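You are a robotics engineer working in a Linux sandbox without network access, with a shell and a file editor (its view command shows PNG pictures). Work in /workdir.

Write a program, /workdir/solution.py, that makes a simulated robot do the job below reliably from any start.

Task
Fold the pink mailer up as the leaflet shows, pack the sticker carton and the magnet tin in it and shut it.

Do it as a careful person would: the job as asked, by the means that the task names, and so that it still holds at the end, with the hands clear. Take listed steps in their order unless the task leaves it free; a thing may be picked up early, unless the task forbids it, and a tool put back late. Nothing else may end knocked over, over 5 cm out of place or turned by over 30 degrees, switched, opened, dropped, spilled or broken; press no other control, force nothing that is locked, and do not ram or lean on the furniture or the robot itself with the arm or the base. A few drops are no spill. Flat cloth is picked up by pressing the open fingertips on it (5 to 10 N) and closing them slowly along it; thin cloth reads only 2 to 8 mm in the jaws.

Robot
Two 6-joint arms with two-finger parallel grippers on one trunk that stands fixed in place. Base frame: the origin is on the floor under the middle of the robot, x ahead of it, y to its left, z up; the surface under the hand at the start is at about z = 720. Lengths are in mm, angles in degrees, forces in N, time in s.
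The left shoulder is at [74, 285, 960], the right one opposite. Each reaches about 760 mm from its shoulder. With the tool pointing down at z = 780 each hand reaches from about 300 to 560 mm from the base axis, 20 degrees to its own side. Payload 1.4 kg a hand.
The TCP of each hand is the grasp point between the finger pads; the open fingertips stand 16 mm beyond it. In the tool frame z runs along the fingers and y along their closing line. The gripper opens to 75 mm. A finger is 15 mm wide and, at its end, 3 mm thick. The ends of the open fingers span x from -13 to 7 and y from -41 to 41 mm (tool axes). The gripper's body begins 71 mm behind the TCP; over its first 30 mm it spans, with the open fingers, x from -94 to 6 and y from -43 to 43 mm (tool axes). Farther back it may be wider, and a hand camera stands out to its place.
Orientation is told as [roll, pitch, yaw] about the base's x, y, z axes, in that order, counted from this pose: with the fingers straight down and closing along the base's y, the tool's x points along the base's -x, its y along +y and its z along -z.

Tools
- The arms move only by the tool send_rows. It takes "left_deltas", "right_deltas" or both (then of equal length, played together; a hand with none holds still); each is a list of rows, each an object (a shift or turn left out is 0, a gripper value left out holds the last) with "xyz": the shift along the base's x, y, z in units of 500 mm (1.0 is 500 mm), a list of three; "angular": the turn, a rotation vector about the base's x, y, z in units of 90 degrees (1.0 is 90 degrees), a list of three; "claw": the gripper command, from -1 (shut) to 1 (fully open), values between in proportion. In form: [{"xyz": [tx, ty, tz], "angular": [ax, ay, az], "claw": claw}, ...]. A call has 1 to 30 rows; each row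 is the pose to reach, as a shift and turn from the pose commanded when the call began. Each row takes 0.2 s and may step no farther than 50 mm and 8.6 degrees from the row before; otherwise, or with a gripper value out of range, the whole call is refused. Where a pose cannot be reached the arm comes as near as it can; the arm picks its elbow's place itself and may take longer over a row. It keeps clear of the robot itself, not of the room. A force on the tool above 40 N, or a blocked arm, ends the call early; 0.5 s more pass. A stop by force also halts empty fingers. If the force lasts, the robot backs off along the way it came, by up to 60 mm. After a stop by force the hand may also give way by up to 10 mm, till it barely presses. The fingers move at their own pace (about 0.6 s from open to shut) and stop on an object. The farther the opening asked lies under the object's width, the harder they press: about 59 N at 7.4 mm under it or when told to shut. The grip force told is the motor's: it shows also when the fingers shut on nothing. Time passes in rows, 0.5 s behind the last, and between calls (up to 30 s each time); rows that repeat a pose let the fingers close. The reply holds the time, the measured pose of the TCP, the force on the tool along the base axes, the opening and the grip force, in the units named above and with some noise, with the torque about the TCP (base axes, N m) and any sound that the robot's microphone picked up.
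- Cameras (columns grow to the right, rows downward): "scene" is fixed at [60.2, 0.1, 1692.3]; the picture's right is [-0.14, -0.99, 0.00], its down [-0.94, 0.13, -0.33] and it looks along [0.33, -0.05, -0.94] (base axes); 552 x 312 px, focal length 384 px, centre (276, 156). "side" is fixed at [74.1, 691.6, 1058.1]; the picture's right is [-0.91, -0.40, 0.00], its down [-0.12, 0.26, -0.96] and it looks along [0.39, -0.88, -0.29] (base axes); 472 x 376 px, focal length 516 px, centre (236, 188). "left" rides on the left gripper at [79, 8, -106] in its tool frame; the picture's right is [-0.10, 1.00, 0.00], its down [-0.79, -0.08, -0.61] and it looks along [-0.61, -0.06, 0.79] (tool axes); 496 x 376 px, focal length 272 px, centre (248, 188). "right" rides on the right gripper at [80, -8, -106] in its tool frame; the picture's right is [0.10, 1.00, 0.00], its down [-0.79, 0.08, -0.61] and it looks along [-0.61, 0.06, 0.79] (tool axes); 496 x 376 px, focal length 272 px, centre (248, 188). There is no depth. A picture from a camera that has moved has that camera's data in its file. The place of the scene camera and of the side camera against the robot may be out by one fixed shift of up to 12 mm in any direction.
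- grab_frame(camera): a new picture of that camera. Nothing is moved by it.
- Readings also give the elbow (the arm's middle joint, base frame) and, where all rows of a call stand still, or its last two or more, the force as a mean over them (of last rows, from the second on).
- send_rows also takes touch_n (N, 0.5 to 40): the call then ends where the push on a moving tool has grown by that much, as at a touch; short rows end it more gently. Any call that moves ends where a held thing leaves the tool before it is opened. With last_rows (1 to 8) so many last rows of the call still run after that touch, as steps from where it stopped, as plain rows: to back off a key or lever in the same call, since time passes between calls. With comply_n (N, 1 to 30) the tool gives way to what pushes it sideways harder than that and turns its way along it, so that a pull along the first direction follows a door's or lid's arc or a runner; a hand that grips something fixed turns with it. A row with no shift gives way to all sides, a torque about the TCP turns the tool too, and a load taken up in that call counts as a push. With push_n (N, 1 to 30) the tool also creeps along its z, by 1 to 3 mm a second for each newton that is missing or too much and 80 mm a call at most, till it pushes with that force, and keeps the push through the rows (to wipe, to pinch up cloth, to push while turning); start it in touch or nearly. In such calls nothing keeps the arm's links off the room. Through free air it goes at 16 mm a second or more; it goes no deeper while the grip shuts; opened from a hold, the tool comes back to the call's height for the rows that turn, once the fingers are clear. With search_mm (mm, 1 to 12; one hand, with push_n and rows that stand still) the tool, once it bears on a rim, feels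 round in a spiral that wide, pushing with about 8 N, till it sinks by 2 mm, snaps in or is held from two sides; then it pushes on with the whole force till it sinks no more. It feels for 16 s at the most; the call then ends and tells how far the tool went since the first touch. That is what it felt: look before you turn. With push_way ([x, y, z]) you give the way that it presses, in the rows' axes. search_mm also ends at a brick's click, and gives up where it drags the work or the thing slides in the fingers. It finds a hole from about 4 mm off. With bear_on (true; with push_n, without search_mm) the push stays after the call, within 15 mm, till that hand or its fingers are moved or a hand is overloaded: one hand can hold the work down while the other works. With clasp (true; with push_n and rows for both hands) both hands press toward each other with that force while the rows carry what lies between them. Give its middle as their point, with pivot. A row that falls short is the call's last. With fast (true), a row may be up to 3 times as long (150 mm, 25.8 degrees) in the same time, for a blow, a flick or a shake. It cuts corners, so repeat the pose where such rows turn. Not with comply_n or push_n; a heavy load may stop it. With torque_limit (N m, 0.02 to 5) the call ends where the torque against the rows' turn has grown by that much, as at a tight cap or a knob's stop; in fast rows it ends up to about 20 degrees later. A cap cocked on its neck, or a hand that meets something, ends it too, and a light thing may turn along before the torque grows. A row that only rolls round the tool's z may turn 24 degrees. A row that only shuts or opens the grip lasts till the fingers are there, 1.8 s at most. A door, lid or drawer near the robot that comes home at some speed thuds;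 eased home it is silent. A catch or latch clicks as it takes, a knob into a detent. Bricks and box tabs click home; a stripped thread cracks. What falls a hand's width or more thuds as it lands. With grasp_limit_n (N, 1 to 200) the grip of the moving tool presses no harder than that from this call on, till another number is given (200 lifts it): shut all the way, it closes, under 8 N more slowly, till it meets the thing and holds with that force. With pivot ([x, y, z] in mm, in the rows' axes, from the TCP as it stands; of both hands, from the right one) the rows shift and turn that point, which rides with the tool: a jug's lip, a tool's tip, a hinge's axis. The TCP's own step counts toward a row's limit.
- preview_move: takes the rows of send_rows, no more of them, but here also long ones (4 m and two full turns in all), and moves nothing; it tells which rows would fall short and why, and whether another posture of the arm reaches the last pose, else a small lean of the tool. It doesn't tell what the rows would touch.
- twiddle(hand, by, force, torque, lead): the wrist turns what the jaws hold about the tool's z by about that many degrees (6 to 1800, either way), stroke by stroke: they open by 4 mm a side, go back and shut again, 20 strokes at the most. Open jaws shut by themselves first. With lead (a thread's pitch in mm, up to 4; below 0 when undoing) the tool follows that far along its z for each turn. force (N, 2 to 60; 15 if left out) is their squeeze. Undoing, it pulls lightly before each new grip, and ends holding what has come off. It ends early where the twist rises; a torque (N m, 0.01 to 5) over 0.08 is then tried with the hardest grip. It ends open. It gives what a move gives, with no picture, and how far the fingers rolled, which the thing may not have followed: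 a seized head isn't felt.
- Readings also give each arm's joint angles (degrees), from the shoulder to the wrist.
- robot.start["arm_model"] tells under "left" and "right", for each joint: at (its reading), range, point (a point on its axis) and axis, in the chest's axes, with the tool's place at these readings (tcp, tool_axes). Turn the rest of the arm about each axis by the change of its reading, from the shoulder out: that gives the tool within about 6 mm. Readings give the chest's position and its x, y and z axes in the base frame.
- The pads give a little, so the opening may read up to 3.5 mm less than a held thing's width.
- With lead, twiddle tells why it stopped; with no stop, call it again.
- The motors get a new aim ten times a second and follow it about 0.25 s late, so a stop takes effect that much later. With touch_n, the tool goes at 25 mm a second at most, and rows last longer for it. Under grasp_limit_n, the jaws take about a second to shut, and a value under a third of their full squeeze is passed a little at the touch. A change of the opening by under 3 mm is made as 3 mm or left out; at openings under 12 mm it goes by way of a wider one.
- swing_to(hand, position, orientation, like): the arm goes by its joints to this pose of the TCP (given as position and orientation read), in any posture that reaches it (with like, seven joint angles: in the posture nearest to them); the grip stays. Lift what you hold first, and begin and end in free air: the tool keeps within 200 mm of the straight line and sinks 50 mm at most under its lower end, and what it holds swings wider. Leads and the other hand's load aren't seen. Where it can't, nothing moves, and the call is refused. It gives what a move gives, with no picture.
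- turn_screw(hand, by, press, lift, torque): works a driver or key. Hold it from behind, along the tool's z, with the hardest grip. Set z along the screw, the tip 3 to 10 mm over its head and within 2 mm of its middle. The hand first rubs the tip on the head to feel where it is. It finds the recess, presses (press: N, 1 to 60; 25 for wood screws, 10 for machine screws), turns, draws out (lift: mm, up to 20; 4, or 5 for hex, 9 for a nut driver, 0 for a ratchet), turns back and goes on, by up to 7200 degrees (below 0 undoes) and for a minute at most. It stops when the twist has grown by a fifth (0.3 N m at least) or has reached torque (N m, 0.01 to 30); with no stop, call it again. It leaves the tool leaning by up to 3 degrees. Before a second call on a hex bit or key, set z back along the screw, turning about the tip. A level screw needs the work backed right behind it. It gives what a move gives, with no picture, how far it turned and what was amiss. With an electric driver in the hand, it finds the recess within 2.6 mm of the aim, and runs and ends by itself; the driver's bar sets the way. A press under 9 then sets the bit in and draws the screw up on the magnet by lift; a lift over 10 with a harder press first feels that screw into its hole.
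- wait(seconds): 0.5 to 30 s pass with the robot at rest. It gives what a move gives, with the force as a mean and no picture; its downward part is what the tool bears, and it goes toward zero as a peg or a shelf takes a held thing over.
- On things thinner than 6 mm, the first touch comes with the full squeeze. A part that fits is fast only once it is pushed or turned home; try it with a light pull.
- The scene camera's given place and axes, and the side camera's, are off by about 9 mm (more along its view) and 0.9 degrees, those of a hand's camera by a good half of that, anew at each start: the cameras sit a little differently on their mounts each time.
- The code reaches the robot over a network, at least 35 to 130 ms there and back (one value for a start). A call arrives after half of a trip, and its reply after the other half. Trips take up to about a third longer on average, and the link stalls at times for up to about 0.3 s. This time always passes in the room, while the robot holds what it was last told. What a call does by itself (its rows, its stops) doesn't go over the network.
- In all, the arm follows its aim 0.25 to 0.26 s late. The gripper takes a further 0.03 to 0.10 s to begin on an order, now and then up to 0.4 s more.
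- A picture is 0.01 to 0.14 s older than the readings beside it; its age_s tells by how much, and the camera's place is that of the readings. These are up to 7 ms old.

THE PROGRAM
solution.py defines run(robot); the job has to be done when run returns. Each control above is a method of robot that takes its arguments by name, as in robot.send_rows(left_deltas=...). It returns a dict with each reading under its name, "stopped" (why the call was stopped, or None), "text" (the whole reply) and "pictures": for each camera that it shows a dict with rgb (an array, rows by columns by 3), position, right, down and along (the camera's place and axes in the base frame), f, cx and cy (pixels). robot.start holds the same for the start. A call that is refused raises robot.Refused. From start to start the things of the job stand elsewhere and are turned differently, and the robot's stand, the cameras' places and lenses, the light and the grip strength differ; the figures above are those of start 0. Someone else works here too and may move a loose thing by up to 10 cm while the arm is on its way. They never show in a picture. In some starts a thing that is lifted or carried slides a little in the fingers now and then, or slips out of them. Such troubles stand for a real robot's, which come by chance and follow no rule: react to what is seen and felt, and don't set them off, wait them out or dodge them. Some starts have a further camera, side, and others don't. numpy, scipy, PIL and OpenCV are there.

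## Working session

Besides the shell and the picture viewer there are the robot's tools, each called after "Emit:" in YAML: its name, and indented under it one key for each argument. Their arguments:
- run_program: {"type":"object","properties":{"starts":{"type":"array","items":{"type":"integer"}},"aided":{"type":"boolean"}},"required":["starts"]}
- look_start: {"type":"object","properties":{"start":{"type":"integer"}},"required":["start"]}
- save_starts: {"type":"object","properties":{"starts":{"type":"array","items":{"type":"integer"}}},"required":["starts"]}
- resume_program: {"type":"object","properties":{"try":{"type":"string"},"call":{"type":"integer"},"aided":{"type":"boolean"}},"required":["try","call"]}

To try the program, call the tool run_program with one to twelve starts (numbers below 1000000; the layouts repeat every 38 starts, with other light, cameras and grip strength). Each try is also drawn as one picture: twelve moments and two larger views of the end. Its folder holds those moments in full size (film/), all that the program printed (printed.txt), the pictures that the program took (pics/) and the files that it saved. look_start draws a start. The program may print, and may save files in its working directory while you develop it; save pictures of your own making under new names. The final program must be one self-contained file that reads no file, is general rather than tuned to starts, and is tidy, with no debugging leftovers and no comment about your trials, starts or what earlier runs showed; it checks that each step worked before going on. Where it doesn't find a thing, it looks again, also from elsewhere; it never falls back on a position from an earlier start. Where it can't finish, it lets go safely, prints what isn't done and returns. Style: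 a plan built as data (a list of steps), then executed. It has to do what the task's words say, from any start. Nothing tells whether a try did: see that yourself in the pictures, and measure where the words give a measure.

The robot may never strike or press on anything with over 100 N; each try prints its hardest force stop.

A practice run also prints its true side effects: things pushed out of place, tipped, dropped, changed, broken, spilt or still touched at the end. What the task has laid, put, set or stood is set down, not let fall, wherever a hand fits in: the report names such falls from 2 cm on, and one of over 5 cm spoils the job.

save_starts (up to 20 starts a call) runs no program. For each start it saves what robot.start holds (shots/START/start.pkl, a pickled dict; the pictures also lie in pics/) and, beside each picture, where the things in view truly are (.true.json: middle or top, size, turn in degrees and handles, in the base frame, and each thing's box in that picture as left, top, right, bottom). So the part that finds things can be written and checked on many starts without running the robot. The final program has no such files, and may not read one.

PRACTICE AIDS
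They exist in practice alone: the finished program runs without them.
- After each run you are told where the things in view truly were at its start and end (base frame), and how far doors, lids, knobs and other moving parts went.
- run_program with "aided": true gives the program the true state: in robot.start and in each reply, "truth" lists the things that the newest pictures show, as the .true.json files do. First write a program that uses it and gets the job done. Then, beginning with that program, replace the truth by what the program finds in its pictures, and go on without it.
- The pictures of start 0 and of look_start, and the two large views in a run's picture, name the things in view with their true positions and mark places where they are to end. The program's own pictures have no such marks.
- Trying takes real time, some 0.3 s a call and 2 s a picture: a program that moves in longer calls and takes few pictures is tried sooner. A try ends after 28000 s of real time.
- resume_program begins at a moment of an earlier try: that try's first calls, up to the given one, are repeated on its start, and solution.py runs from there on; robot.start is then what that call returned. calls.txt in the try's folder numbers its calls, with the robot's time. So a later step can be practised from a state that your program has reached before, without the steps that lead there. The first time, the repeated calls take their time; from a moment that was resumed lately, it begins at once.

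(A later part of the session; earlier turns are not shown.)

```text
truly, parts that move: pink mailer front wall turns from 90 (shut) to 0 (open) degrees: 0 at the start, -0.1 to 160.6 on the way, 89.2 at the end; pink mailer right front ear turns from 90 (shut) to 0 (open) degrees: -0 at the start, -76.4 to 169.7 on the way, 89.5 at the end; pink mailer left front ear turns from 90 (shut) to 0 (open) degrees: -0 at the start, -76.4 to 168.6 on the way, 89.5 at the end; pink mailer right outer wall turns from 90 (shut) to 0 (open) degrees: -0 at the start, -0 to 90.4 on the way, 89.5 at the end; pink mailer right wall top turns from 90 (shut) to 0 (open) degrees: -0 at the start, -0 to 99.4 on the way, 88.7 at the end; pink mailer right inner wall turns from 90 (shut) to 0 (open) degrees: -0 at the start, -0 to 110.1 on the way, 90.6 at the end; pink mailer left outer wall turns from 90 (shut) to 0 (open) degrees: -0 at the start, -0 to 90.4 on the way, 89.5 at the end; pink mailer right back ear turns from 90 (shut) to 0 (open) degrees: 0 at the start, -78.6 to 168.2 on the way, 89.5 at the end
3@58 raise the front wall: ok x2 Trying to raise the front wall: the left hand was stopped
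11@560 fold the right wing: ok x2 Trying to fold the right wing: the right hand was stopped
end 14 (408,-9,-115) err(-5,-5,0) front=90 back=90 lid=83[91] tuck=95[88] lo=90 lt=90 li=90 lfe=90 lbe=90 lw=97[90] ro=90 rt=90 ri=90 rfe=90 rbe=90 rw=92 real 1450s

start 203: the program ran to its end; ended at 1156 s after 853 calls; force stops 1, the hardest at 40 N; side effects: none; picture: runs/082_start203/film.png
truly, at the start (base frame, mm): pink mailer middle [293.0, -42.0, 721.0], turned -68.0 degrees; sticker carton middle [366.0, 340.0, 728.0], turned 18.0 degrees; pink mailer inside top [297.0, -41.0, 723.0], turned -68.0 degrees; magnet tin middle [387.0, -345.0, 728.0], turned -61.0 degrees; pink mailer right front ear middle [258.0, -180.0, 721.0], turned to -0.0 degrees (shut 90.0, open 0.0); pink mailer right outer wall middle [339.0, -156.0, 721.0], turned to -0.0 degrees (shut 90.0, open 0.0); pink mailer right wall top middle [352.0, -187.0, 721.0], turned to 0.0 degrees (shut 90.0, open 0.0); pink mailer right inner wall middle [364.0, -217.0, 721.0], turned to 0.0 degrees (shut 90.0, open 0.0); pink mailer front wall middle [214.0, -74.0, 721.0], turned to 0.0 degrees (shut 90.0, open 0.0); pink mailer right back ear middle [415.0, -117.0, 721.0], turned to 0.0 degrees (shut 90.0, open 0.0); pink mailer back wall middle [373.0, -10.0, 721.0], turned to -0.0 degrees (shut 90.0, open 0.0); pink mailer right lid wing middle [491.0, -74.0, 721.0], turned to 0.0 degrees (shut 90.0, open 0.0); pink mailer left front ear middle [172.0, 33.0, 721.0], turned to -0.0 degrees (shut 90.0, open 0.0); pink mailer left outer wall middle [247.0, 72.0, 721.0], turned to -0.0 degrees (shut 90.0, open 0.0); pink mailer lid middle [451.0, 22.0, 721.0], turned to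 -0.0 degrees (shut 90.0, open 0.0); pink mailer left back ear middle [329.0, 96.0, 721.0], turned to 0.0 degrees (shut 90.0, open 0.0)
truly, at the end (base frame, mm): pink mailer middle [410.0, -13.0, 721.0], turned -116.0 degrees; sticker carton middle [427.0, 6.0, 731.0], turned -26.0 degrees; pink mailer inside top [414.0, -15.0, 723.0], turned -116.0 degrees; magnet tin middle [395.0, -48.0, 731.0], turned 2.0 degrees; pink mailer right wall top middle [371.0, -94.0, 780.0], turned to 93.3 degrees (shut 90.0, open 0.0); pink mailer right outer wall middle [369.0, -97.0, 751.0], turned to 89.5 degrees (shut 90.0, open 0.0); pink mailer right back ear middle [399.0, -108.0, 749.0], turned to 89.5 degrees (shut 90.0, open 0.0); pink mailer right inner wall middle [373.0, -91.0, 751.0], turned to 86.0 degrees (shut 90.0, open 0.0); pink mailer right lid wing middle [376.0, -86.0, 757.0], turned to 93.2 degrees (shut 90.0, open 0.0); pink mailer right front ear middle [342.0, -80.0, 750.0], turned to 89.5 degrees (shut 90.0, open 0.0); pink mailer left front ear middle [421.0, 82.0, 750.0], turned to 89.5 degrees (shut 90.0, open 0.0); pink mailer left wall top middle [450.0, 68.0, 780.0], turned to 93.6 degrees (shut 90.0, open 0.0); pink mailer left outer wall middle [451.0, 71.0, 751.0], turned to 89.5 degrees (shut 90.0, open 0.0); pink mailer left inner wall middle [448.0, 64.0, 751.0], turned to 85.7 degrees (shut 90.0, open 0.0); pink mailer left lid wing middle [447.0, 60.0, 757.0], turned to 90.7 degrees (shut 90.0, open 0.0); pink mailer lid middle [411.0, -13.0, 778.0], turned to 91.4 degrees (shut 90.0, open 0.0)
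truly, parts that move: pink mailer right front ear turns from 90 (shut) to 0 (open) degrees: -0 at the start, -78.9 to 171.7 on the way, 89.5 at the end; pink mailer right outer wall turns from 90 (shut) to 0 (open) degrees: -0 at the start, -0 to 90.4 on the way, 89.5 at the end; pink mailer right wall top turns from 90 (shut) to 0 (open) degrees: 0 at the start, 0 to 99.3 on the way, 93.3 at the end; pink mailer right inner wall turns from 90 (shut) to 0 (open) degrees: 0 at the start, 0 to 110.1 on the way, 86 at the end; pink mailer front wall turns from 90 (shut) to 0 (open) degrees: 0 at the start, 0 to 161.5 on the way, 89.3 at the end; pink mailer right back ear turns from 90 (shut) to 0 (open) degrees: 0 at the start, -78.7 to 169.5 on the way, 89.5 at the end; pink mailer back wall turns from 90 (shut) to 0 (open) degrees: -0 at the start, -0.5 to 161.3 on the way, 91 at the end; pink mailer right lid wing turns from 90 (shut) to 0 (open) degrees: 0 at the start, -0.3 to 172 on the way, 93.2 at the end
3@70 raise the front wall: ok x3 Trying to raise the front wall: the blank does not follow the fingers; Trying to raise the front wall: the right hand was stopped
end 14 (410,-12,-116) err(-0,1,0) front=90 back=90 lid=97[91] tuck=80[88] lo=90 lt=90 li=90[86] lfe=90 lbe=90 lw=90 ro=90 rt=90 ri=90 rfe=90 rbe=90 rw=92 real 1522s

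start 204: the program ran to its end; ended at 1163 s after 787 calls; force stops 0; side effects: none; picture: runs/082_start204/film.png
truly, at the start (base frame, mm): pink mailer middle [455.0, -87.0, 721.0], turned -104.0 degrees; sticker carton middle [520.0, 342.0, 728.0], turned -38.0 degrees; pink mailer inside top [459.0, -88.0, 723.0], turned -104.0 degrees; magnet tin middle [567.0, -306.0, 728.0], turned 75.0 degrees; pink mailer left front ear middle [400.0, 45.0, 721.0], turned to -0.0 degrees (shut 90.0, open 0.0); pink mailer left inner wall middle [499.0, 96.0, 721.0], turned to 0.0 degrees (shut 90.0, open 0.0); pink mailer left wall top middle [492.0, 65.0, 721.0], turned to 0.0 degrees (shut 90.0, open 0.0); pink mailer left outer wall middle [484.0, 33.0, 721.0], turned to -0.0 degrees (shut 90.0, open 0.0); pink mailer front wall middle [372.0, -66.0, 721.0], turned to 0.0 degrees (shut 90.0, open 0.0); pink mailer left back ear middle [564.0, 5.0, 721.0], turned to 0.0 degrees (shut 90.0, open 0.0); pink mailer back wall middle [539.0, -107.0, 721.0], turned to -0.0 degrees (shut 90.0, open 0.0); pink mailer right front ear middle [346.0, -178.0, 721.0], turned to -0.0 degrees (shut 90.0, open 0.0); pink mailer left lid wing middle [646.0, -26.0, 721.0], turned to 0.0 degrees (shut 90.0, open 0.0); pink mailer right inner wall middle [411.0, -269.0, 721.0], turned to 0.0 degrees (shut 90.0, open 0.0); pink mailer right outer wall middle [426.0, -206.0, 721.0], turned to -0.0 degrees (shut 90.0, open 0.0); pink mailer lid middle [621.0, -127.0, 721.0], turned to -0.0 degrees (shut 90.0, open 0.0)
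truly, at the end (base frame, mm): pink mailer middle [409.0, -7.0, 721.0], turned -115.0 degrees; sticker carton middle [425.0, 10.0, 731.0], turned -25.0 degrees; pink mailer inside top [413.0, -9.0, 723.0], turned -115.0 degrees; magnet tin middle [393.0, -47.0, 731.0], turned 140.0 degrees; pink mailer right wall top middle [370.0, -89.0, 780.0], turned to 90.5 degrees (shut 90.0, open 0.0); pink mailer right outer wall middle [369.0, -92.0, 751.0], turned to 89.5 degrees (shut 90.0, open 0.0); pink mailer right back ear middle [399.0, -102.0, 749.0], turned to 89.5 degrees (shut 90.0, open 0.0); pink mailer right inner wall middle [372.0, -86.0, 751.0], turned to 88.8 degrees (shut 90.0, open 0.0); pink mailer right lid wing middle [375.0, -81.0, 757.0], turned to 92.7 degrees (shut 90.0, open 0.0); pink mailer right front ear middle [342.0, -75.0, 750.0], turned to 89.5 degrees (shut 90.0, open 0.0); pink mailer left front ear middle [419.0, 88.0, 750.0], turned to 89.5 degrees (shut 90.0, open 0.0); pink mailer left wall top middle [448.0, 74.0, 780.0], turned to 93.1 degrees (shut 90.0, open 0.0); pink mailer left outer wall middle [449.0, 77.0, 751.0], turned to 89.5 degrees (shut 90.0, open 0.0); pink mailer left inner wall middle [446.0, 71.0, 751.0], turned to 86.2 degrees (shut 90.0, open 0.0); pink mailer left lid wing middle [444.0, 66.0, 757.0], turned to 91.7 degrees (shut 90.0, open 0.0); pink mailer left back ear middle [476.0, 61.0, 749.0], turned to 89.5 degrees (shut 90.0, open 0.0)
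truly, parts that move: pink mailer left front ear turns from 90 (shut) to 0 (open) degrees: -0 at the start, -75.3 to 172 on the way, 89.5 at the end; pink mailer left inner wall turns from 90 (shut) to 0 (open) degrees: 0 at the start, 0 to 106.7 on the way, 86.2 at the end; pink mailer left wall top turns from 90 (shut) to 0 (open) degrees: 0 at the start, -0.1 to 98.6 on the way, 93.1 at the end; pink mailer left outer wall turns from 90 (shut) to 0 (open) degrees: -0 at the start, -0 to 90.4 on the way, 89.5 at the end; pink mailer front wall turns from 90 (shut) to 0 (open) degrees: 0 at the start, 0 to 160.3 on the way, 89.4 at the end; pink mailer left back ear turns from 90 (shut) to 0 (open) degrees: 0 at the start, -78.9 to 160.2 on the way, 89.5 at the end; pink mailer back wall turns from 90 (shut) to 0 (open) degrees: -0 at the start, -0 to 161.7 on the way, 90.9 at the end; pink mailer right front ear turns from 90 (shut) to 0 (open) degrees: -0 at the start, -75.3 to 171 on the way, 89.5 at the end
end 14 (405,-9,-116) err(-4,-2,-1) front=90 back=90 lid=84[92] tuck=86 lo=90 lt=90 li=90 lfe=90 lbe=90 lw=91 ro=90 rt=90 ri=90 rfe=90 rbe=90 rw=94 real 1498s

start 205: the program ran to its end; ended at 1145 s after 834 calls; force stops 1, the hardest at 40 N; side effects: none; picture: runs/082_start205/film.png
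truly, at the start (base frame, mm): pink mailer middle [444.0, 112.0, 721.0], turned -121.0 degrees; sticker carton middle [401.0, 353.0, 728.0], turned -145.0 degrees; pink mailer inside top [447.0, 110.0, 723.0], turned -121.0 degrees; magnet tin middle [483.0, -218.0, 728.0], turned 173.0 degrees; pink mailer front wall middle [370.0, 156.0, 721.0], turned to 0.0 degrees (shut 90.0, open 0.0); pink mailer right inner wall middle [347.0, -49.0, 721.0], turned to 0.0 degrees (shut 90.0, open 0.0); pink mailer left front ear middle [431.0, 254.0, 721.0], turned to -0.0 degrees (shut 90.0, open 0.0); pink mailer right wall top middle [363.0, -21.0, 721.0], turned to 0.0 degrees (shut 90.0, open 0.0); pink mailer right front ear middle [312.0, 58.0, 721.0], turned to -0.0 degrees (shut 90.0, open 0.0); pink mailer right outer wall middle [380.0, 7.0, 721.0], turned to -0.0 degrees (shut 90.0, open 0.0); pink mailer left outer wall middle [507.0, 218.0, 721.0], turned to -0.0 degrees (shut 90.0, open 0.0); pink mailer left wall top middle [524.0, 246.0, 721.0], turned to 0.0 degrees (shut 90.0, open 0.0); pink mailer right back ear middle [457.0, -30.0, 721.0], turned to 0.0 degrees (shut 90.0, open 0.0); pink mailer left inner wall middle [541.0, 273.0, 721.0], turned to 0.0 degrees (shut 90.0, open 0.0); pink mailer back wall middle [518.0, 68.0, 721.0], turned to -0.0 degrees (shut 90.0, open 0.0); pink mailer left back ear middle [576.0, 167.0, 721.0], turned to 0.0 degrees (shut 90.0, open 0.0)
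truly, at the end (base frame, mm): pink mailer middle [408.0, -12.0, 721.0], turned -116.0 degrees; sticker carton middle [425.0, 5.0, 731.0], turned 154.0 degrees; pink mailer inside top [412.0, -14.0, 723.0], turned -116.0 degrees; magnet tin middle [393.0, -48.0, 731.0], turned -123.0 degrees; pink mailer right wall top middle [369.0, -93.0, 781.0], turned to 88.5 degrees (shut 90.0, open 0.0); pink mailer right outer wall middle [367.0, -96.0, 751.0], turned to 89.5 degrees (shut 90.0, open 0.0); pink mailer right back ear middle [397.0, -107.0, 749.0], turned to 89.5 degrees (shut 90.0, open 0.0); pink mailer right inner wall middle [370.0, -90.0, 752.0], turned to 90.8 degrees (shut 90.0, open 0.0); pink mailer right lid wing middle [373.0, -86.0, 756.0], turned to 90.3 degrees (shut 90.0, open 0.0); pink mailer right front ear middle [340.0, -79.0, 750.0], turned to 89.5 degrees (shut 90.0, open 0.0); pink mailer left front ear middle [419.0, 83.0, 750.0], turned to 89.5 degrees (shut 90.0, open 0.0); pink mailer left wall top middle [448.0, 69.0, 781.0], turned to 89.7 degrees (shut 90.0, open 0.0); pink mailer left outer wall middle [449.0, 72.0, 751.0], turned to 89.5 degrees (shut 90.0, open 0.0); pink mailer left inner wall middle [446.0, 66.0, 752.0], turned to 89.6 degrees (shut 90.0, open 0.0); pink mailer left lid wing middle [444.0, 61.0, 757.0], turned to 91.8 degrees (shut 90.0, open 0.0); pink mailer lid middle [409.0, -12.0, 778.0], turned to 91.5 degrees (shut 90.0, open 0.0)
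truly, parts that move: pink mailer front wall turns from 90 (shut) to 0 (open) degrees: 0 at the start, 0 to 161.5 on the way, 89.5 at the end; pink mailer right inner wall turns from 90 (shut) to 0 (open) degrees: 0 at the start, 0 to 109.8 on the way, 90.8 at the end; pink mailer left front ear turns from 90 (shut) to 0 (open) degrees: -0 at the start, -78.9 to 169.3 on the way, 89.5 at the end; pink mailer right wall top turns from 90 (shut) to 0 (open) degrees: 0 at the start, 0 to 98.4 on the way, 88.5 at the end; pink mailer right front ear turns from 90 (shut) to 0 (open) degrees: -0 at the start, -78.9 to 172 on the way, 89.5 at the end; pink mailer right outer wall turns from 90 (shut) to 0 (open) degrees: -0 at the start, -0 to 90.4 on the way, 89.5 at the end; pink mailer left outer wall turns from 90 (shut) to 0 (open) degrees: -0 at the start, -0.1 to 90.4 on the way, 89.5 at the end; pink mailer left wall top turns from 90 (shut) to 0 (open) degrees: 0 at the start, 0 to 99.3 on the way, 89.7 at the end
2@50 put the tin out of the way: ok x2 Trying to put the tin out of the way: the tin has been moved
3@90 raise the front wall: ok x2 Trying to raise the front wall: the left hand was stopped
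end 14 (406,-11,-116) err(-2,1,0) front=90 back=90 lid=84[92] tuck=84 lo=90 lt=90 li=90 lfe=90 lbe=90 lw=94 ro=90 rt=90 ri=90 rfe=90 rbe=90 rw=92 real 1483s

start 206: the program ran to its end; ended at 1017 s after 725 calls; force stops 0; side effects: none; picture: runs/082_start206/film.png
truly, at the start (base frame, mm): pink mailer middle [382.0, 79.0, 721.0], turned -129.0 degrees; sticker carton middle [449.0, 383.0, 728.0], turned 168.0 degrees; pink mailer inside top [385.0, 77.0, 723.0], turned -129.0 degrees; magnet tin middle [425.0, -301.0, 728.0], turned 123.0 degrees; pink mailer right inner wall middle [265.0, -68.0, 721.0], turned to 0.0 degrees (shut 90.0, open 0.0); pink mailer right back ear middle [377.0, -64.0, 721.0], turned to 0.0 degrees (shut 90.0, open 0.0); pink mailer right wall top middle [285.0, -43.0, 721.0], turned to 0.0 degrees (shut 90.0, open 0.0); pink mailer right outer wall middle [305.0, -17.0, 721.0], turned to -0.0 degrees (shut 90.0, open 0.0); pink mailer front wall middle [315.0, 132.0, 721.0], turned to 0.0 degrees (shut 90.0, open 0.0); pink mailer right lid wing middle [451.0, -109.0, 721.0], turned to 0.0 degrees (shut 90.0, open 0.0); pink mailer left front ear middle [387.0, 222.0, 721.0], turned to -0.0 degrees (shut 90.0, open 0.0); pink mailer right front ear middle [244.0, 42.0, 721.0], turned to -0.0 degrees (shut 90.0, open 0.0); pink mailer back wall middle [449.0, 25.0, 721.0], turned to -0.0 degrees (shut 90.0, open 0.0); pink mailer left outer wall middle [458.0, 175.0, 721.0], turned to -0.0 degrees (shut 90.0, open 0.0); pink mailer left wall top middle [479.0, 201.0, 721.0], turned to 0.0 degrees (shut 90.0, open 0.0); pink mailer lid middle [515.0, -27.0, 721.0], turned to -0.0 degrees (shut 90.0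, open 0.0)
truly, at the end (base frame, mm): pink mailer middle [408.0, -13.0, 721.0], turned -116.0 degrees; sticker carton middle [421.0, 8.0, 731.0], turned 155.0 degrees; pink mailer inside top [412.0, -14.0, 723.0], turned -116.0 degrees; magnet tin middle [394.0, -49.0, 731.0], turned -172.0 degrees; pink mailer right wall top middle [369.0, -94.0, 781.0], turned to 88.0 degrees (shut 90.0, open 0.0); pink mailer right outer wall middle [367.0, -97.0, 751.0], turned to 89.5 degrees (shut 90.0, open 0.0); pink mailer right back ear middle [397.0, -107.0, 749.0], turned to 89.5 degrees (shut 90.0, open 0.0); pink mailer right inner wall middle [371.0, -90.0, 752.0], turned to 91.3 degrees (shut 90.0, open 0.0); pink mailer right lid wing middle [373.0, -87.0, 756.0], turned to 89.9 degrees (shut 90.0, open 0.0); pink mailer right front ear middle [340.0, -80.0, 750.0], turned to 89.5 degrees (shut 90.0, open 0.0); pink mailer left front ear middle [419.0, 82.0, 750.0], turned to 89.5 degrees (shut 90.0, open 0.0); pink mailer left wall top middle [447.0, 68.0, 780.0], turned to 93.0 degrees (shut 90.0, open 0.0); pink mailer left outer wall middle [449.0, 71.0, 751.0], turned to 89.5 degrees (shut 90.0, open 0.0); pink mailer left inner wall middle [446.0, 65.0, 751.0], turned to 86.3 degrees (shut 90.0, open 0.0); pink mailer left lid wing middle [444.0, 61.0, 757.0], turned to 90.6 degrees (shut 90.0, open 0.0); pink mailer lid middle [409.0, -13.0, 778.0], turned to 91.4 degrees (shut 90.0, open 0.0)
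truly, parts that move: pink mailer right inner wall turns from 90 (shut) to 0 (open) degrees: 0 at the start, 0 to 110.5 on the way, 91.3 at the end; pink mailer right back ear turns from 90 (shut) to 0 (open) degrees: 0 at the start, -75.2 to 164.9 on the way, 89.5 at the end; pink mailer right wall top turns from 90 (shut) to 0 (open) degrees: 0 at the start, 0 to 92.6 on the way, 88 at the end; pink mailer right outer wall turns from 90 (shut) to 0 (open) degrees: -0 at the start, -0 to 90.4 on the way, 89.5 at the end; pink mailer front wall turns from 90 (shut) to 0 (open) degrees: 0 at the start, 0 to 161.3 on the way, 89.4 at the end; pink mailer right lid wing turns from 90 (shut) to 0 (open) degrees: 0 at the start, 0 to 171.5 on the way, 89.9 at the end; pink mailer left front ear turns from 90 (shut) to 0 (open) degrees: -0 at the start, -78.8 to 170.1 on the way, 89.5 at the end; pink mailer right front ear turns from 90 (shut) to 0 (open) degrees: -0 at the start, -78.8 to 166.8 on the way, 89.5 at the end
end 14 (405,-12,-115) err(-3,1,1) front=90 back=90 lid=90 tuck=84[88] lo=90 lt=90 li=90 lfe=90 lbe=90 lw=89 ro=90 rt=90 ri=90 rfe=90 rbe=90 rw=90 real 1323s

start 207: the program ran to its end; ended at 1069 s after 732 calls; force stops 0; side effects: none; picture: runs/082_start207/film.png
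truly, at the start (base frame, mm): pink mailer middle [470.0, -65.0, 721.0], turned -115.0 degrees; sticker carton middle [463.0, 219.0, 728.0], turned -125.0 degrees; pink mailer inside top [474.0, -67.0, 723.0], turned -115.0 degrees; magnet tin middle [546.0, -406.0, 728.0], turned 79.0 degrees; pink mailer right front ear middle [344.0, -133.0, 721.0], turned to -0.0 degrees (shut 90.0, open 0.0); pink mailer right inner wall middle [389.0, -235.0, 721.0], turned to 0.0 degrees (shut 90.0, open 0.0); pink mailer right wall top middle [403.0, -206.0, 721.0], turned to 0.0 degrees (shut 90.0, open 0.0); pink mailer right outer wall middle [417.0, -176.0, 721.0], turned to -0.0 degrees (shut 90.0, open 0.0); pink mailer front wall middle [393.0, -28.0, 721.0], turned to 0.0 degrees (shut 90.0, open 0.0); pink mailer right back ear middle [497.0, -205.0, 721.0], turned to 0.0 degrees (shut 90.0, open 0.0); pink mailer back wall middle [548.0, -102.0, 721.0], turned to -0.0 degrees (shut 90.0, open 0.0); pink mailer left front ear middle [443.0, 75.0, 721.0], turned to -0.0 degrees (shut 90.0, open 0.0); pink mailer right lid wing middle [580.0, -233.0, 721.0], turned to 0.0 degrees (shut 90.0, open 0.0); pink mailer left outer wall middle [523.0, 46.0, 721.0], turned to -0.0 degrees (shut 90.0, open 0.0); pink mailer lid middle [624.0, -139.0, 721.0], turned to -0.0 degrees (shut 90.0, open 0.0); pink mailer left wall top middle [537.0, 75.0, 721.0], turned to 0.0 degrees (shut 90.0, open 0.0)
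truly, at the end (base frame, mm): pink mailer middle [407.0, -10.0, 721.0], turned -115.0 degrees; sticker carton middle [423.0, 7.0, 731.0], turned 155.0 degrees; pink mailer inside top [410.0, -12.0, 723.0], turned -115.0 degrees; magnet tin middle [391.0, -52.0, 731.0], turned 144.0 degrees; pink mailer right wall top middle [369.0, -92.0, 780.0], turned to 90.9 degrees (shut 90.0, open 0.0); pink mailer right outer wall middle [367.0, -95.0, 751.0], turned to 89.5 degrees (shut 90.0, open 0.0); pink mailer right back ear middle [397.0, -105.0, 749.0], turned to 89.5 degrees (shut 90.0, open 0.0); pink mailer right inner wall middle [370.0, -89.0, 751.0], turned to 88.4 degrees (shut 90.0, open 0.0); pink mailer right lid wing middle [373.0, -85.0, 756.0], turned to 91.0 degrees (shut 90.0, open 0.0); pink mailer right front ear middle [340.0, -78.0, 750.0], turned to 89.5 degrees (shut 90.0, open 0.0); pink mailer left front ear middle [416.0, 85.0, 750.0], turned to 89.5 degrees (shut 90.0, open 0.0); pink mailer left wall top middle [445.0, 71.0, 780.0], turned to 93.1 degrees (shut 90.0, open 0.0); pink mailer left outer wall middle [446.0, 74.0, 751.0], turned to 89.5 degrees (shut 90.0, open 0.0); pink mailer left inner wall middle [443.0, 68.0, 751.0], turned to 86.2 degrees (shut 90.0, open 0.0); pink mailer left lid wing middle [442.0, 63.0, 757.0], turned to 92.3 degrees (shut 90.0, open 0.0); pink mailer left back ear middle [473.0, 58.0, 749.0], turned to 89.5 degrees (shut 90.0, open 0.0)
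truly, parts that move: pink mailer right front ear turns from 90 (shut) to 0 (open) degrees: -0 at the start, -77.5 to 170.6 on the way, 89.5 at the end; pink mailer right inner wall turns from 90 (shut) to 0 (open) degrees: 0 at the start, 0 to 104.9 on the way, 88.4 at the end; pink mailer right wall top turns from 90 (shut) to 0 (open) degrees: 0 at the start, -0.1 to 98.8 on the way, 90.9 at the end; pink mailer right outer wall turns from 90 (shut) to 0 (open) degrees: -0 at the start, -0 to 90.4 on the way, 89.5 at the end; pink mailer front wall turns from 90 (shut) to 0 (open) degrees: 0 at the start, 0 to 161 on the way, 89.3 at the end; pink mailer right back ear turns from 90 (shut) to 0 (open) degrees: 0 at the start, -78.9 to 162.8 on the way, 89.5 at the end; pink mailer back wall turns from 90 (shut) to 0 (open) degrees: -0 at the start, -0 to 161.6 on the way, 91.1 at the end; pink mailer left front ear turns from 90 (shut) to 0 (open) degrees: -0 at the start, -77.5 to 169.8 on the way, 89.5 at the end
end 14 (406,-12,-115) err(-1,-2,0) front=90 back=90 lid=110[91] tuck=69[88] lo=90 lt=90 li=90 lfe=90 lbe=90 lw=90 ro=90 rt=90 ri=90 rfe=90 rbe=90 rw=90 real 1407s

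start 208: the program ran to its end; ended at 1049 s after 756 calls; force stops 0; side effects: none; picture: runs/082_start208/film.png
truly, at the start (base frame, mm): pink mailer middle [396.0, -197.0, 721.0], turned -84.0 degrees; sticker carton middle [503.0, 193.0, 728.0], turned 121.0 degrees; pink mailer inside top [400.0, -197.0, 723.0], turned -84.0 degrees; magnet tin middle [531.0, -442.0, 728.0], turned -14.0 degrees; pink mailer right front ear middle [323.0, -320.0, 721.0], turned to -0.0 degrees (shut 90.0, open 0.0); pink mailer right inner wall middle [414.0, -385.0, 721.0], turned to 0.0 degrees (shut 90.0, open 0.0); pink mailer right wall top middle [411.0, -352.0, 721.0], turned to 0.0 degrees (shut 90.0, open 0.0); pink mailer right outer wall middle [408.0, -320.0, 721.0], turned to -0.0 degrees (shut 90.0, open 0.0); pink mailer right back ear middle [491.0, -303.0, 721.0], turned to 0.0 degrees (shut 90.0, open 0.0); pink mailer front wall middle [311.0, -206.0, 721.0], turned to 0.0 degrees (shut 90.0, open 0.0); pink mailer back wall middle [482.0, -189.0, 721.0], turned to -0.0 degrees (shut 90.0, open 0.0); pink mailer right lid wing middle [576.0, -284.0, 721.0], turned to 0.0 degrees (shut 90.0, open 0.0); pink mailer left front ear middle [301.0, -91.0, 721.0], turned to -0.0 degrees (shut 90.0, open 0.0); pink mailer lid middle [566.0, -181.0, 721.0], turned to -0.0 degrees (shut 90.0, open 0.0); pink mailer left outer wall middle [384.0, -75.0, 721.0], turned to -0.0 degrees (shut 90.0, open 0.0); pink mailer left back ear middle [469.0, -75.0, 721.0], turned to 0.0 degrees (shut 90.0, open 0.0)
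truly, at the end (base frame, mm): pink mailer middle [409.0, -13.0, 721.0], turned -115.0 degrees; sticker carton middle [425.0, 6.0, 731.0], turned 156.0 degrees; pink mailer inside top [413.0, -14.0, 723.0], turned -115.0 degrees; magnet tin middle [393.0, -52.0, 731.0], turned 71.0 degrees; pink mailer right wall top middle [372.0, -95.0, 781.0], turned to 89.2 degrees (shut 90.0, open 0.0); pink mailer right outer wall middle [370.0, -98.0, 751.0], turned to 89.5 degrees (shut 90.0, open 0.0); pink mailer right back ear middle [400.0, -108.0, 749.0], turned to 89.5 degrees (shut 90.0, open 0.0); pink mailer right inner wall middle [373.0, -91.0, 752.0], turned to 90.1 degrees (shut 90.0, open 0.0); pink mailer right lid wing middle [376.0, -87.0, 756.0], turned to 90.6 degrees (shut 90.0, open 0.0); pink mailer right front ear middle [343.0, -81.0, 750.0], turned to 89.5 degrees (shut 90.0, open 0.0); pink mailer left front ear middle [418.0, 83.0, 750.0], turned to 89.5 degrees (shut 90.0, open 0.0); pink mailer left wall top middle [447.0, 69.0, 780.0], turned to 92.8 degrees (shut 90.0, open 0.0); pink mailer left outer wall middle [448.0, 72.0, 751.0], turned to 89.5 degrees (shut 90.0, open 0.0); pink mailer left inner wall middle [445.0, 66.0, 751.0], turned to 86.5 degrees (shut 90.0, open 0.0); pink mailer left lid wing middle [444.0, 61.0, 757.0], turned to 90.4 degrees (shut 90.0, open 0.0); pink mailer left back ear middle [475.0, 56.0, 749.0], turned to 89.5 degrees (shut 90.0, open 0.0)
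truly, parts that move: pink mailer right front ear turns from 90 (shut) to 0 (open) degrees: -0 at the start, -78.9 to 171.7 on the way, 89.5 at the end; pink mailer right inner wall turns from 90 (shut) to 0 (open) degrees: 0 at the start, 0 to 110.5 on the way, 90.1 at the end; pink mailer right wall top turns from 90 (shut) to 0 (open) degrees: 0 at the start, 0 to 99.4 on the way, 89.2 at the end; pink mailer right outer wall turns from 90 (shut) to 0 (open) degrees: -0 at the start, -0 to 90.4 on the way, 89.5 at the end; pink mailer right back ear turns from 90 (shut) to 0 (open) degrees: 0 at the start, -46.2 to 164.6 on the way, 89.5 at the end; pink mailer front wall turns from 90 (shut) to 0 (open) degrees: 0 at the start, 0 to 161.5 on the way, 89.5 at the end; pink mailer back wall turns from 90 (shut) to 0 (open) degrees: -0 at the start, -0 to 151.5 on the way, 90.9 at the end; pink mailer right lid wing turns from 90 (shut) to 0 (open) degrees: 0 at the start, 0 to 171.5 on the way, 90.6 at the end
end 14 (410,-12,-115) err(1,1,-0) front=90 back=90 lid=84[92] tuck=85 lo=90 lt=90 li=90 lfe=90 lbe=90 lw=89 ro=90 rt=90 ri=90 rfe=90 rbe=90 rw=90 real 1344s

start 209: the program ran to its end; ended at 1152 s after 773 calls; force stops 0; side effects: none; picture: runs/082_start209/film.png
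truly, at the start (base frame, mm): pink mailer middle [436.0, -38.0, 721.0], turned -84.0 degrees; sticker carton middle [576.0, 327.0, 728.0], turned -65.0 degrees; pink mailer inside top [440.0, -37.0, 723.0], turned -84.0 degrees; magnet tin middle [585.0, -243.0, 728.0], turned -157.0 degrees; pink mailer right inner wall middle [457.0, -225.0, 721.0], turned to 0.0 degrees (shut 90.0, open 0.0); pink mailer right wall top middle [453.0, -193.0, 721.0], turned to 0.0 degrees (shut 90.0, open 0.0); pink mailer left inner wall middle [415.0, 149.0, 721.0], turned to 0.0 degrees (shut 90.0, open 0.0); pink mailer right front ear middle [365.0, -161.0, 721.0], turned to 0.0 degrees (shut 90.0, open 0.0)
truly, at the end (base frame, mm): pink mailer middle [408.0, -13.0, 721.0], turned -116.0 degrees; sticker carton middle [424.0, 7.0, 731.0], turned -26.0 degrees; pink mailer inside top [412.0, -14.0, 723.0], turned -116.0 degrees; magnet tin middle [392.0, -48.0, 731.0], turned -93.0 degrees; pink mailer right wall top middle [369.0, -94.0, 781.0], turned to 88.6 degrees (shut 90.0, open 0.0); pink mailer right outer wall middle [367.0, -97.0, 751.0], turned to 89.5 degrees (shut 90.0, open 0.0); pink mailer right back ear middle [397.0, -107.0, 749.0], turned to 89.5 degrees (shut 90.0, open 0.0); pink mailer right inner wall middle [370.0, -90.0, 752.0], turned to 90.8 degrees (shut 90.0, open 0.0); pink mailer right lid wing middle [374.0, -83.0, 757.0], turned to 99.9 degrees (shut 90.0, open 0.0); pink mailer right front ear middle [340.0, -80.0, 750.0], turned to 89.5 degrees (shut 90.0, open 0.0); pink mailer left front ear middle [419.0, 82.0, 750.0], turned to 89.5 degrees (shut 90.0, open 0.0); pink mailer left wall top middle [448.0, 68.0, 780.0], turned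 to 92.9 degrees (shut 90.0, open 0.0); pink mailer left outer wall middle [449.0, 71.0, 751.0], turned to 89.5 degrees (shut 90.0, open 0.0); pink mailer left inner wall middle [446.0, 65.0, 751.0], turned to 86.4 degrees (shut 90.0, open 0.0); pink mailer left lid wing middle [445.0, 61.0, 757.0], turned to 89.1 degrees (shut 90.0, open 0.0); pink mailer lid middle [409.0, -13.0, 778.0], turned to 91.5 degrees (shut 90.0, open 0.0)
truly, parts that move: pink mailer right inner wall turns from 90 (shut) to 0 (open) degrees: 0 at the start, 0 to 109.9 on the way, 90.8 at the end; pink mailer right wall top turns from 90 (shut) to 0 (open) degrees: 0 at the start, 0 to 98.4 on the way, 88.6 at the end; pink mailer left inner wall turns from 90 (shut) to 0 (open) degrees: 0 at the start, -0.1 to 110.5 on the way, 86.4 at the end; pink mailer right front ear turns from 90 (shut) to 0 (open) degrees: 0 at the start, -78.9 to 170.6 on the way, 89.5 at the end; pink mailer left wall top turns from 90 (shut) to 0 (open) degrees: 0 at the start, 0 to 98.5 on the way, 92.9 at the end; pink mailer left front ear turns from 90 (shut) to 0 (open) degrees: -0 at the start, -78.9 to 171.9 on the way, 89.5 at the end; pink mailer left outer wall turns from 90 (shut) to 0 (open) degrees: -0 at the start, -0.2 to 90.4 on the way, 89.5 at the end; pink mailer left back ear turns from 90 (shut) to 0 (open) degrees: 0 at the start, -78.9 to 159.6 on the way, 89.5 at the end
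end 14 (404,-13,-115) err(-4,0,1) front=90 back=90 lid=84[92] tuck=96[88] lo=90 lt=90 li=90 lfe=90 lbe=90 lw=92 ro=90 rt=90 ri=90 rfe=90 rbe=90 rw=101 real 1477s

start 210: the program ran to its end; ended at 1196 s after 831 calls; force stops 0; side effects: none; picture: runs/082_start210/film.png
truly, at the start (base frame, mm): pink mailer middle [278.0, -112.0, 721.0], turned -94.0 degrees; sticker carton middle [436.0, 207.0, 728.0], turned -170.0 degrees; pink mailer inside top [282.0, -112.0, 723.0], turned -94.0 degrees; magnet tin middle [373.0, -422.0, 728.0], turned 6.0 degrees; pink mailer left wall top middle [290.0, 44.0, 721.0], turned to 0.0 degrees (shut 90.0, open 0.0); pink mailer left outer wall middle [287.0, 11.0, 721.0], turned to -0.0 degrees (shut 90.0, open 0.0); pink mailer left inner wall middle [292.0, 76.0, 721.0], turned to 0.0 degrees (shut 90.0, open 0.0); pink mailer left front ear middle [202.0, 9.0, 721.0], turned to -0.0 degrees (shut 90.0, open 0.0); pink mailer right outer wall middle [268.0, -234.0, 721.0], turned to -0.0 degrees (shut 90.0, open 0.0); pink mailer right back ear middle [353.0, -232.0, 721.0], turned to 0.0 degrees (shut 90.0, open 0.0); pink mailer right wall top middle [266.0, -267.0, 721.0], turned to 0.0 degrees (shut 90.0, open 0.0); pink mailer left back ear middle [371.0, -3.0, 721.0], turned to 0.0 degrees (shut 90.0, open 0.0); pink mailer right inner wall middle [263.0, -299.0, 721.0], turned to 0.0 degrees (shut 90.0, open 0.0); pink mailer right front ear middle [185.0, -220.0, 721.0], turned to -0.0 degrees (shut 90.0, open 0.0); pink mailer right lid wing middle [441.0, -228.0, 721.0], turned to 0.0 degrees (shut 90.0, open 0.0); pink mailer front wall middle [192.0, -105.0, 721.0], turned to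 -0.0 degrees (shut 90.0, open 0.0)
truly, at the end (base frame, mm): pink mailer middle [411.0, -7.0, 721.0], turned -116.0 degrees; sticker carton middle [427.0, 10.0, 731.0], turned 154.0 degrees; pink mailer inside top [415.0, -9.0, 723.0], turned -116.0 degrees; magnet tin middle [395.0, -46.0, 731.0], turned 70.0 degrees; pink mailer right wall top middle [372.0, -88.0, 781.0], turned to 89.7 degrees (shut 90.0, open 0.0); pink mailer right outer wall middle [371.0, -91.0, 751.0], turned to 89.5 degrees (shut 90.0, open 0.0); pink mailer right back ear middle [400.0, -101.0, 749.0], turned to 89.5 degrees (shut 90.0, open 0.0); pink mailer right inner wall middle [374.0, -85.0, 752.0], turned to 89.6 degrees (shut 90.0, open 0.0); pink mailer right lid wing middle [377.0, -81.0, 756.0], turned to 90.4 degrees (shut 90.0, open 0.0); pink mailer right front ear middle [344.0, -74.0, 750.0], turned to 89.5 degrees (shut 90.0, open 0.0); pink mailer left front ear middle [422.0, 88.0, 750.0], turned to 89.5 degrees (shut 90.0, open 0.0); pink mailer left wall top middle [451.0, 75.0, 780.0], turned to 93.3 degrees (shut 90.0, open 0.0); pink mailer left outer wall middle [452.0, 78.0, 751.0], turned to 89.5 degrees (shut 90.0, open 0.0); pink mailer left inner wall middle [449.0, 71.0, 751.0], turned to 86.0 degrees (shut 90.0, open 0.0); pink mailer left lid wing middle [447.0, 66.0, 757.0], turned to 91.3 degrees (shut 90.0, open 0.0); pink mailer front wall middle [360.0, 18.0, 751.0], turned to 89.4 degrees (shut 90.0, open 0.0)
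truly, parts that move: pink mailer left wall top turns from 90 (shut) to 0 (open) degrees: 0 at the start, 0 to 99.4 on the way, 93.3 at the end; pink mailer left outer wall turns from 90 (shut) to 0 (open) degrees: -0 at the start, -0 to 90.4 on the way, 89.5 at the end; pink mailer left inner wall turns from 90 (shut) to 0 (open) degrees: 0 at the start, 0 to 104.3 on the way, 86 at the end; pink mailer left front ear turns from 90 (shut) to 0 (open) degrees: -0 at the start, -69.8 to 170.3 on the way, 89.5 at the end; pink mailer right outer wall turns from 90 (shut) to 0 (open) degrees: -0 at the start, -0 to 90.4 on the way, 89.5 at the end; pink mailer right back ear turns from 90 (shut) to 0 (open) degrees: 0 at the start, -78.9 to 167.8 on the way, 89.5 at the end; pink mailer right wall top turns from 90 (shut) to 0 (open) degrees: 0 at the start, -0.1 to 99.2 on the way, 89.7 at the end; pink mailer left back ear turns from 90 (shut) to 0 (open) degrees: 0 at the start, -78.9 to 162.4 on the way, 89.5 at the end
12@635 pack the carton: ok x3 Trying to pack the carton: the carton is not firmly in the fingers; Trying to pack the carton: the carton is not firmly in the fingers
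end 14 (410,-8,-117) err(-1,-1,-1) front=90 back=90 lid=83[92] tuck=85 lo=90 lt=90 li=90 lfe=90 lbe=90 lw=91 ro=90 rt=90 ri=90 rfe=90 rbe=90 rw=92 real 1486s

start 226: the program ran to its end; ended at 1069 s after 732 calls; force stops 0; side effects: none; picture: runs/082_start226/film.png
truly, at the start (base frame, mm): pink mailer middle [430.0, 68.0, 721.0], turned -174.0 degrees; sticker carton middle [496.0, 350.0, 728.0], turned 130.0 degrees; pink mailer inside top [430.0, 64.0, 723.0], turned -174.0 degrees; magnet tin middle [480.0, -276.0, 728.0], turned 112.0 degrees; pink mailer right front ear middle [306.0, 140.0, 721.0], turned to -0.0 degrees (shut 90.0, open 0.0); pink mailer front wall middle [420.0, 153.0, 721.0], turned to 0.0 degrees (shut 90.0, open 0.0); pink mailer right outer wall middle [307.0, 55.0, 721.0], turned to -0.0 degrees (shut 90.0, open 0.0); pink mailer right wall top middle [275.0, 51.0, 721.0], turned to -0.0 degrees (shut 90.0, open 0.0); pink mailer right inner wall middle [243.0, 48.0, 721.0], turned to -0.0 degrees (shut 90.0, open 0.0); pink mailer left front ear middle [534.0, 165.0, 721.0], turned to -0.0 degrees (shut 90.0, open 0.0); pink mailer right back ear middle [325.0, -29.0, 721.0], turned to 0.0 degrees (shut 90.0, open 0.0); pink mailer back wall middle [439.0, -18.0, 721.0], turned to -0.0 degrees (shut 90.0, open 0.0); pink mailer left outer wall middle [552.0, 82.0, 721.0], turned to -0.0 degrees (shut 90.0, open 0.0); pink mailer left wall top middle [585.0, 85.0, 721.0], turned to 0.0 degrees (shut 90.0, open 0.0); pink mailer left back ear middle [553.0, -3.0, 721.0], turned to 0.0 degrees (shut 90.0, open 0.0); pink mailer left inner wall middle [617.0, 89.0, 721.0], turned to 0.0 degrees (shut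 90.0, open 0.0)
truly, at the end (base frame, mm): pink mailer middle [410.0, -11.0, 721.0], turned -115.0 degrees; sticker carton middle [432.0, 2.0, 731.0], turned 157.0 degrees; pink mailer inside top [414.0, -13.0, 723.0], turned -115.0 degrees; magnet tin middle [397.0, -49.0, 731.0], turned 177.0 degrees; pink mailer right wall top middle [372.0, -93.0, 780.0], turned to 90.9 degrees (shut 90.0, open 0.0); pink mailer right outer wall middle [371.0, -96.0, 751.0], turned to 89.5 degrees (shut 90.0, open 0.0); pink mailer right back ear middle [400.0, -106.0, 749.0], turned to 89.5 degrees (shut 90.0, open 0.0); pink mailer right inner wall middle [374.0, -90.0, 751.0], turned to 88.4 degrees (shut 90.0, open 0.0); pink mailer right lid wing middle [376.0, -86.0, 756.0], turned to 89.9 degrees (shut 90.0, open 0.0); pink mailer right front ear middle [343.0, -80.0, 750.0], turned to 89.5 degrees (shut 90.0, open 0.0); pink mailer left front ear middle [419.0, 84.0, 750.0], turned to 89.5 degrees (shut 90.0, open 0.0); pink mailer left wall top middle [448.0, 71.0, 780.0], turned to 93.6 degrees (shut 90.0, open 0.0); pink mailer left outer wall middle [449.0, 74.0, 751.0], turned to 89.6 degrees (shut 90.0, open 0.0); pink mailer left inner wall middle [446.0, 67.0, 751.0], turned to 85.7 degrees (shut 90.0, open 0.0); pink mailer left lid wing middle [445.0, 63.0, 757.0], turned to 90.4 degrees (shut 90.0, open 0.0); pink mailer left back ear middle [476.0, 57.0, 749.0], turned to 89.5 degrees (shut 90.0, open 0.0)
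truly, parts that move: pink mailer right front ear turns from 90 (shut) to 0 (open) degrees: -0 at the start, -77.2 to 168.3 on the way, 89.5 at the end; pink mailer front wall turns from 90 (shut) to 0 (open) degrees: 0 at the start, 0 to 160.9 on the way, 89.2 at the end; pink mailer right outer wall turns from 90 (shut) to 0 (open) degrees: -0 at the start, -0 to 90.4 on the way, 89.5 at the end; pink mailer right wall top turns from 90 (shut) to 0 (open) degrees: -0 at the start, -0 to 99.4 on the way, 90.9 at the end; pink mailer right inner wall turns from 90 (shut) to 0 (open) degrees: -0 at the start, -0 to 109.6 on the way, 88.4 at the end; pink mailer left front ear turns from 90 (shut) to 0 (open) degrees: -0 at the start, -77.2 to 166.2 on the way, 89.5 at the end; pink mailer right back ear turns from 90 (shut) to 0 (open) degrees: 0 at the start, -77.8 to 169.7 on the way, 89.5 at the end; pink mailer back wall turns from 90 (shut) to 0 (open) degrees: -0 at the start, -1.3 to 161 on the way, 91.2 at the end
end 14 (408,-11,-116) err(-2,0,-1) front=90 back=90 lid=84[91] tuck=80[88] lo=90 lt=90 li=90[86] lfe=90 lbe=90 lw=91 ro=90 rt=90 ri=90 rfe=90 rbe=90 rw=90 real 1376s
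```

```bash
cd /workdir; for s in 202 203 205; do echo == $s; grep -n -B7 -A3 "stopped:" runs/082_start$s/log.txt | cut -c1-200; done; echo; for d in runs/082*; do grep "tuck_in r" $d/log.txt | sed -n 5,7p | awk '{printf "%s ", $0}' | sed 's/tuck_in//g' | cut -c1-220; echo; done
```

```text
== 202
76-[112] LOOK share 0.89 n 812 0s (407,34,-178) err(-1,-3,-0) 
77-  114 reach l(23,-83,10.3) w75 F(0,0,-1) | 
78-  116 set_down l(25,-84,-7.6) w75 F(0,-0,-24) | 
79-  117 rock l(25,-85,-7.4) w66.6 g10 F(0,-0,-24) | y=39
80-  118 rock l(26,-82,-2.6) w66.4 g15 F(-0,-0,-23) | front=9
81-  119 rock l(25,-80,2.5) w65.8 g12 F(-0,0,-24) | front=18
82-  120 rock l(25,-78,6.6) w64.1 g12 F(-1,1,-24) | front=27
83:   [121] stopped: stopped in row 4 (left hand): the force on the tool passed its limit a before [0.0, 5.2, 23.9] [0.7, 0.9, 0.2] after [1.7, -0.9, -0.6] [-0.3, -0.4, 0.4]
84-  123 rock l(27,-86,20.7) w59 F(0,0,0) | front=10
85-PRINT Trying to raise the front wall: the left hand was stopped
86-  124 let_go l(27,-86,20.8) w59 F(0,-0,-0) | 
--
404-  567 held_for l(-42,-58,35.4) w2.5 g59 F(-0,-0,-14) | 
405-[570] LOOK share 0.69 n 270 1s (414,-2,-103) err(4,-7,-0) front=90 back=90 lid=-29 tuck=66 lo=90 lt=90 li=90 lfe=90 lbe=90 lw=93 ro=90 rt=90 ri=90 rfe=90 rbe=90
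406-  572 reach r(108,84,109.7) w36 F(0,0,0) | 
407-  575 grip r(107,84,114.9) w2.2 g60 F(0,1,-0) | 
408-  576 bend_wing r(103,71,122.0) w2.2 g59 F(-2,1,-2) | rw=28 lid=-29
409-  577 bend_wing r(94,62,127.3) w2.2 g59 F(-4,5,-6) | rw=57 lid=-23
410-  578 bend_wing r(82,58,129.3) w2.0 g58 F(-1,4,-3) | rw=87 lid=-20 x=412
411:   [579] stopped: stopped in row 6 (right hand): the arm was blocked (forearm on the oth before [0.5, 0.0, 11.8] [-5.8, -3.1, 5.3] after [0.5, 0.3, -0.2] [0.1, 0.9, 0.1]
412-   [579] ['the right forearm leant on something, up to 10 N']
413-   REFUSED swing_to it found no way there; nothing moved
414-   REFUSED swing_to it found no way there; nothing moved
== 203
152-  229 reach r(-24,-80,11.7) w75 F(-0,0,-2) | 
153-  231 set_down r(-27,-83,-2.9) w74 F(-0,0,-27) | 
154-  232 rock r(-27,-83,-2.9) w71.5 g14 F(-0,-0,-27) | 
155-  233 rock r(-28,-80,2.6) w70.8 g15 F(0,-0,-26) | front=10
156-  234 rock r(-27,-78,7.6) w70.1 g15 F(1,-0,-27) | front=20
157-  235 rock r(-28,-80,11.8) w60.5 g9 F(0,0,-26) | front=28
158-  236 rock r(-27,-81,13.8) w55.2 g15 F(0,1,-25) | front=33
159:   [237] stopped: stopped in row 2 (right hand): the force on the tool passed its limit  before [-0.1, -0.9, 0.1] [1.1, -2.3, 24.8] after [-0.5, 0.4, 0.9] [1.4, 1.9, -1.3]
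160-  239 rock r(-29,-90,22.5) w45 F(0,0,1) | front=9 x=401
161-PRINT Trying to raise the front wall: the right hand was stopped
162-  240 let_go l(-73,129,188.2) w16 F(0,-0,-0) | 
== 205
110-  164 reach l(23,-81,11.9) w75 F(0,0,-2) | 
111-  167 set_down l(26,-85,-0.8) w75 F(0,0,-28) | 
112-  168 rock l(27,-85,-0.9) w67.1 g13 F(0,0,-28) | y=40
113-  169 rock l(27,-82,4.0) w66.6 g14 F(-0,-0,-27) | front=9
114-  170 rock l(27,-80,9.2) w65.8 g15 F(-0,-0,-28) | front=18
115-  171 rock l(27,-77,13.7) w65.0 g14 F(-1,-0,-27) | front=27
116-  172 rock l(27,-79,16.2) w55.6 g5 F(-0,0,-27) | front=33
117:   [173] stopped: stopped in row 4 (left hand): the force on the tool passed its limit a before [-3.3, 5.6, 26.9] [-0.2, 0.1, -0.9] after [2.0, -1.4, 0.4] [-0.1, 0.2, 0.8]
118-  175 rock l(25,-84,22.8) w31 F(-0,0,-0) | front=10 x=417 y=29 yaw=-173
119-PRINT Trying to raise the front wall: the left hand was stopped
120-  176 let_go l(25,-84,22.9) w43 F(0,-0,-0) | 

  710  r(0,-47,128.2) w48 F(-0,-1,-2) | lid=52   711  r(-0,-44,117.4) w44 F(0,-0,-1) |    712  r(1,-40,108.5) w38 F(0,1,-1) | lid=56 tuck=79 

  689  r(-0,-48,128.2) w48 F(-0,-0,-2) | lid=52   690  r(-1,-46,117.7) w42 F(-0,-0,-2) |    691  r(-0,-42,108.3) w36 F(0,1,-1) | tuck=78 lid=56 

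  736  r(1,-47,126.0) w48 F(0,-0,-1) | lid=53   737  r(-0,-45,113.6) w42 F(1,-0,1) | tuck=66 lid=56   738  r(1,-44,104.4) w38 F(1,1,0) | tuck=85 lid=60 

  822  r(0,-47,128.5) w48 F(0,-0,-1) | lid=52   823  r(-0,-45,118.2) w42 F(0,-0,-1) | tuck=62   824  r(2,-44,108.5) w36 F(-1,2,-2) | lid=57 tuck=82 

  756  r(-0,-48,128.5) w48 F(-0,-1,-1) | lid=54   757  r(-0,-44,117.9) w42 F(-0,-0,-1) |    758  r(0,-42,107.7) w36 F(0,1,-1) | lid=58 tuck=79 

  801  r(1,-46,127.7) w48 F(-0,-1,-2) | lid=52   802  r(-0,-44,117.4) w44 F(0,-0,-1) |    803  r(0,-41,108.3) w38 F(0,1,-1) | lid=57 tuck=75 

  694  r(2,-49,128.4) w48 F(-0,-0,-2) | lid=53   695  r(1,-46,117.7) w42 F(-0,0,-2) |    696  r(2,-41,107.3) w36 F(0,1,-1) | lid=57 tuck=77 

  702  r(1,-47,128.4) w48 F(-0,-1,-2) | lid=51   703  r(0,-45,117.4) w41 F(0,-0,-0) | lid=52 tuck=63   704  r(1,-42,111.0) w35 F(-1,2,-3) | lid=55 tuck=82 

  725  r(1,-47,128.1) w48 F(-0,-0,-1) | lid=53   726  r(0,-45,117.2) w44 F(0,-0,-1) |    727  r(0,-43,107.4) w38 F(-0,1,-1) | lid=58 tuck=79 

  742  r(1,-48,127.9) w48 F(-0,-0,-1) | lid=52   743  r(1,-46,117.5) w42 F(0,-0,-1) | lid=54   744  r(1,-42,107.9) w36 F(-0,1,-2) | lid=57 tuck=78 

  801  r(1,-48,128.7) w48 F(-0,-1,-2) | lid=53   802  r(0,-46,117.7) w42 F(-0,0,-1) | lid=55   803  r(1,-42,107.0) w36 F(0,1,-1) | lid=58 tuck=79 

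  700  r(2,-47,128.2) w48 F(-1,-1,-2) | lid=51   701  r(1,-45,117.1) w42 F(0,-0,-1) | lid=53   702  r(2,-43,108.0) w36 F(-0,2,-2) | tuck=81 lid=56 
```

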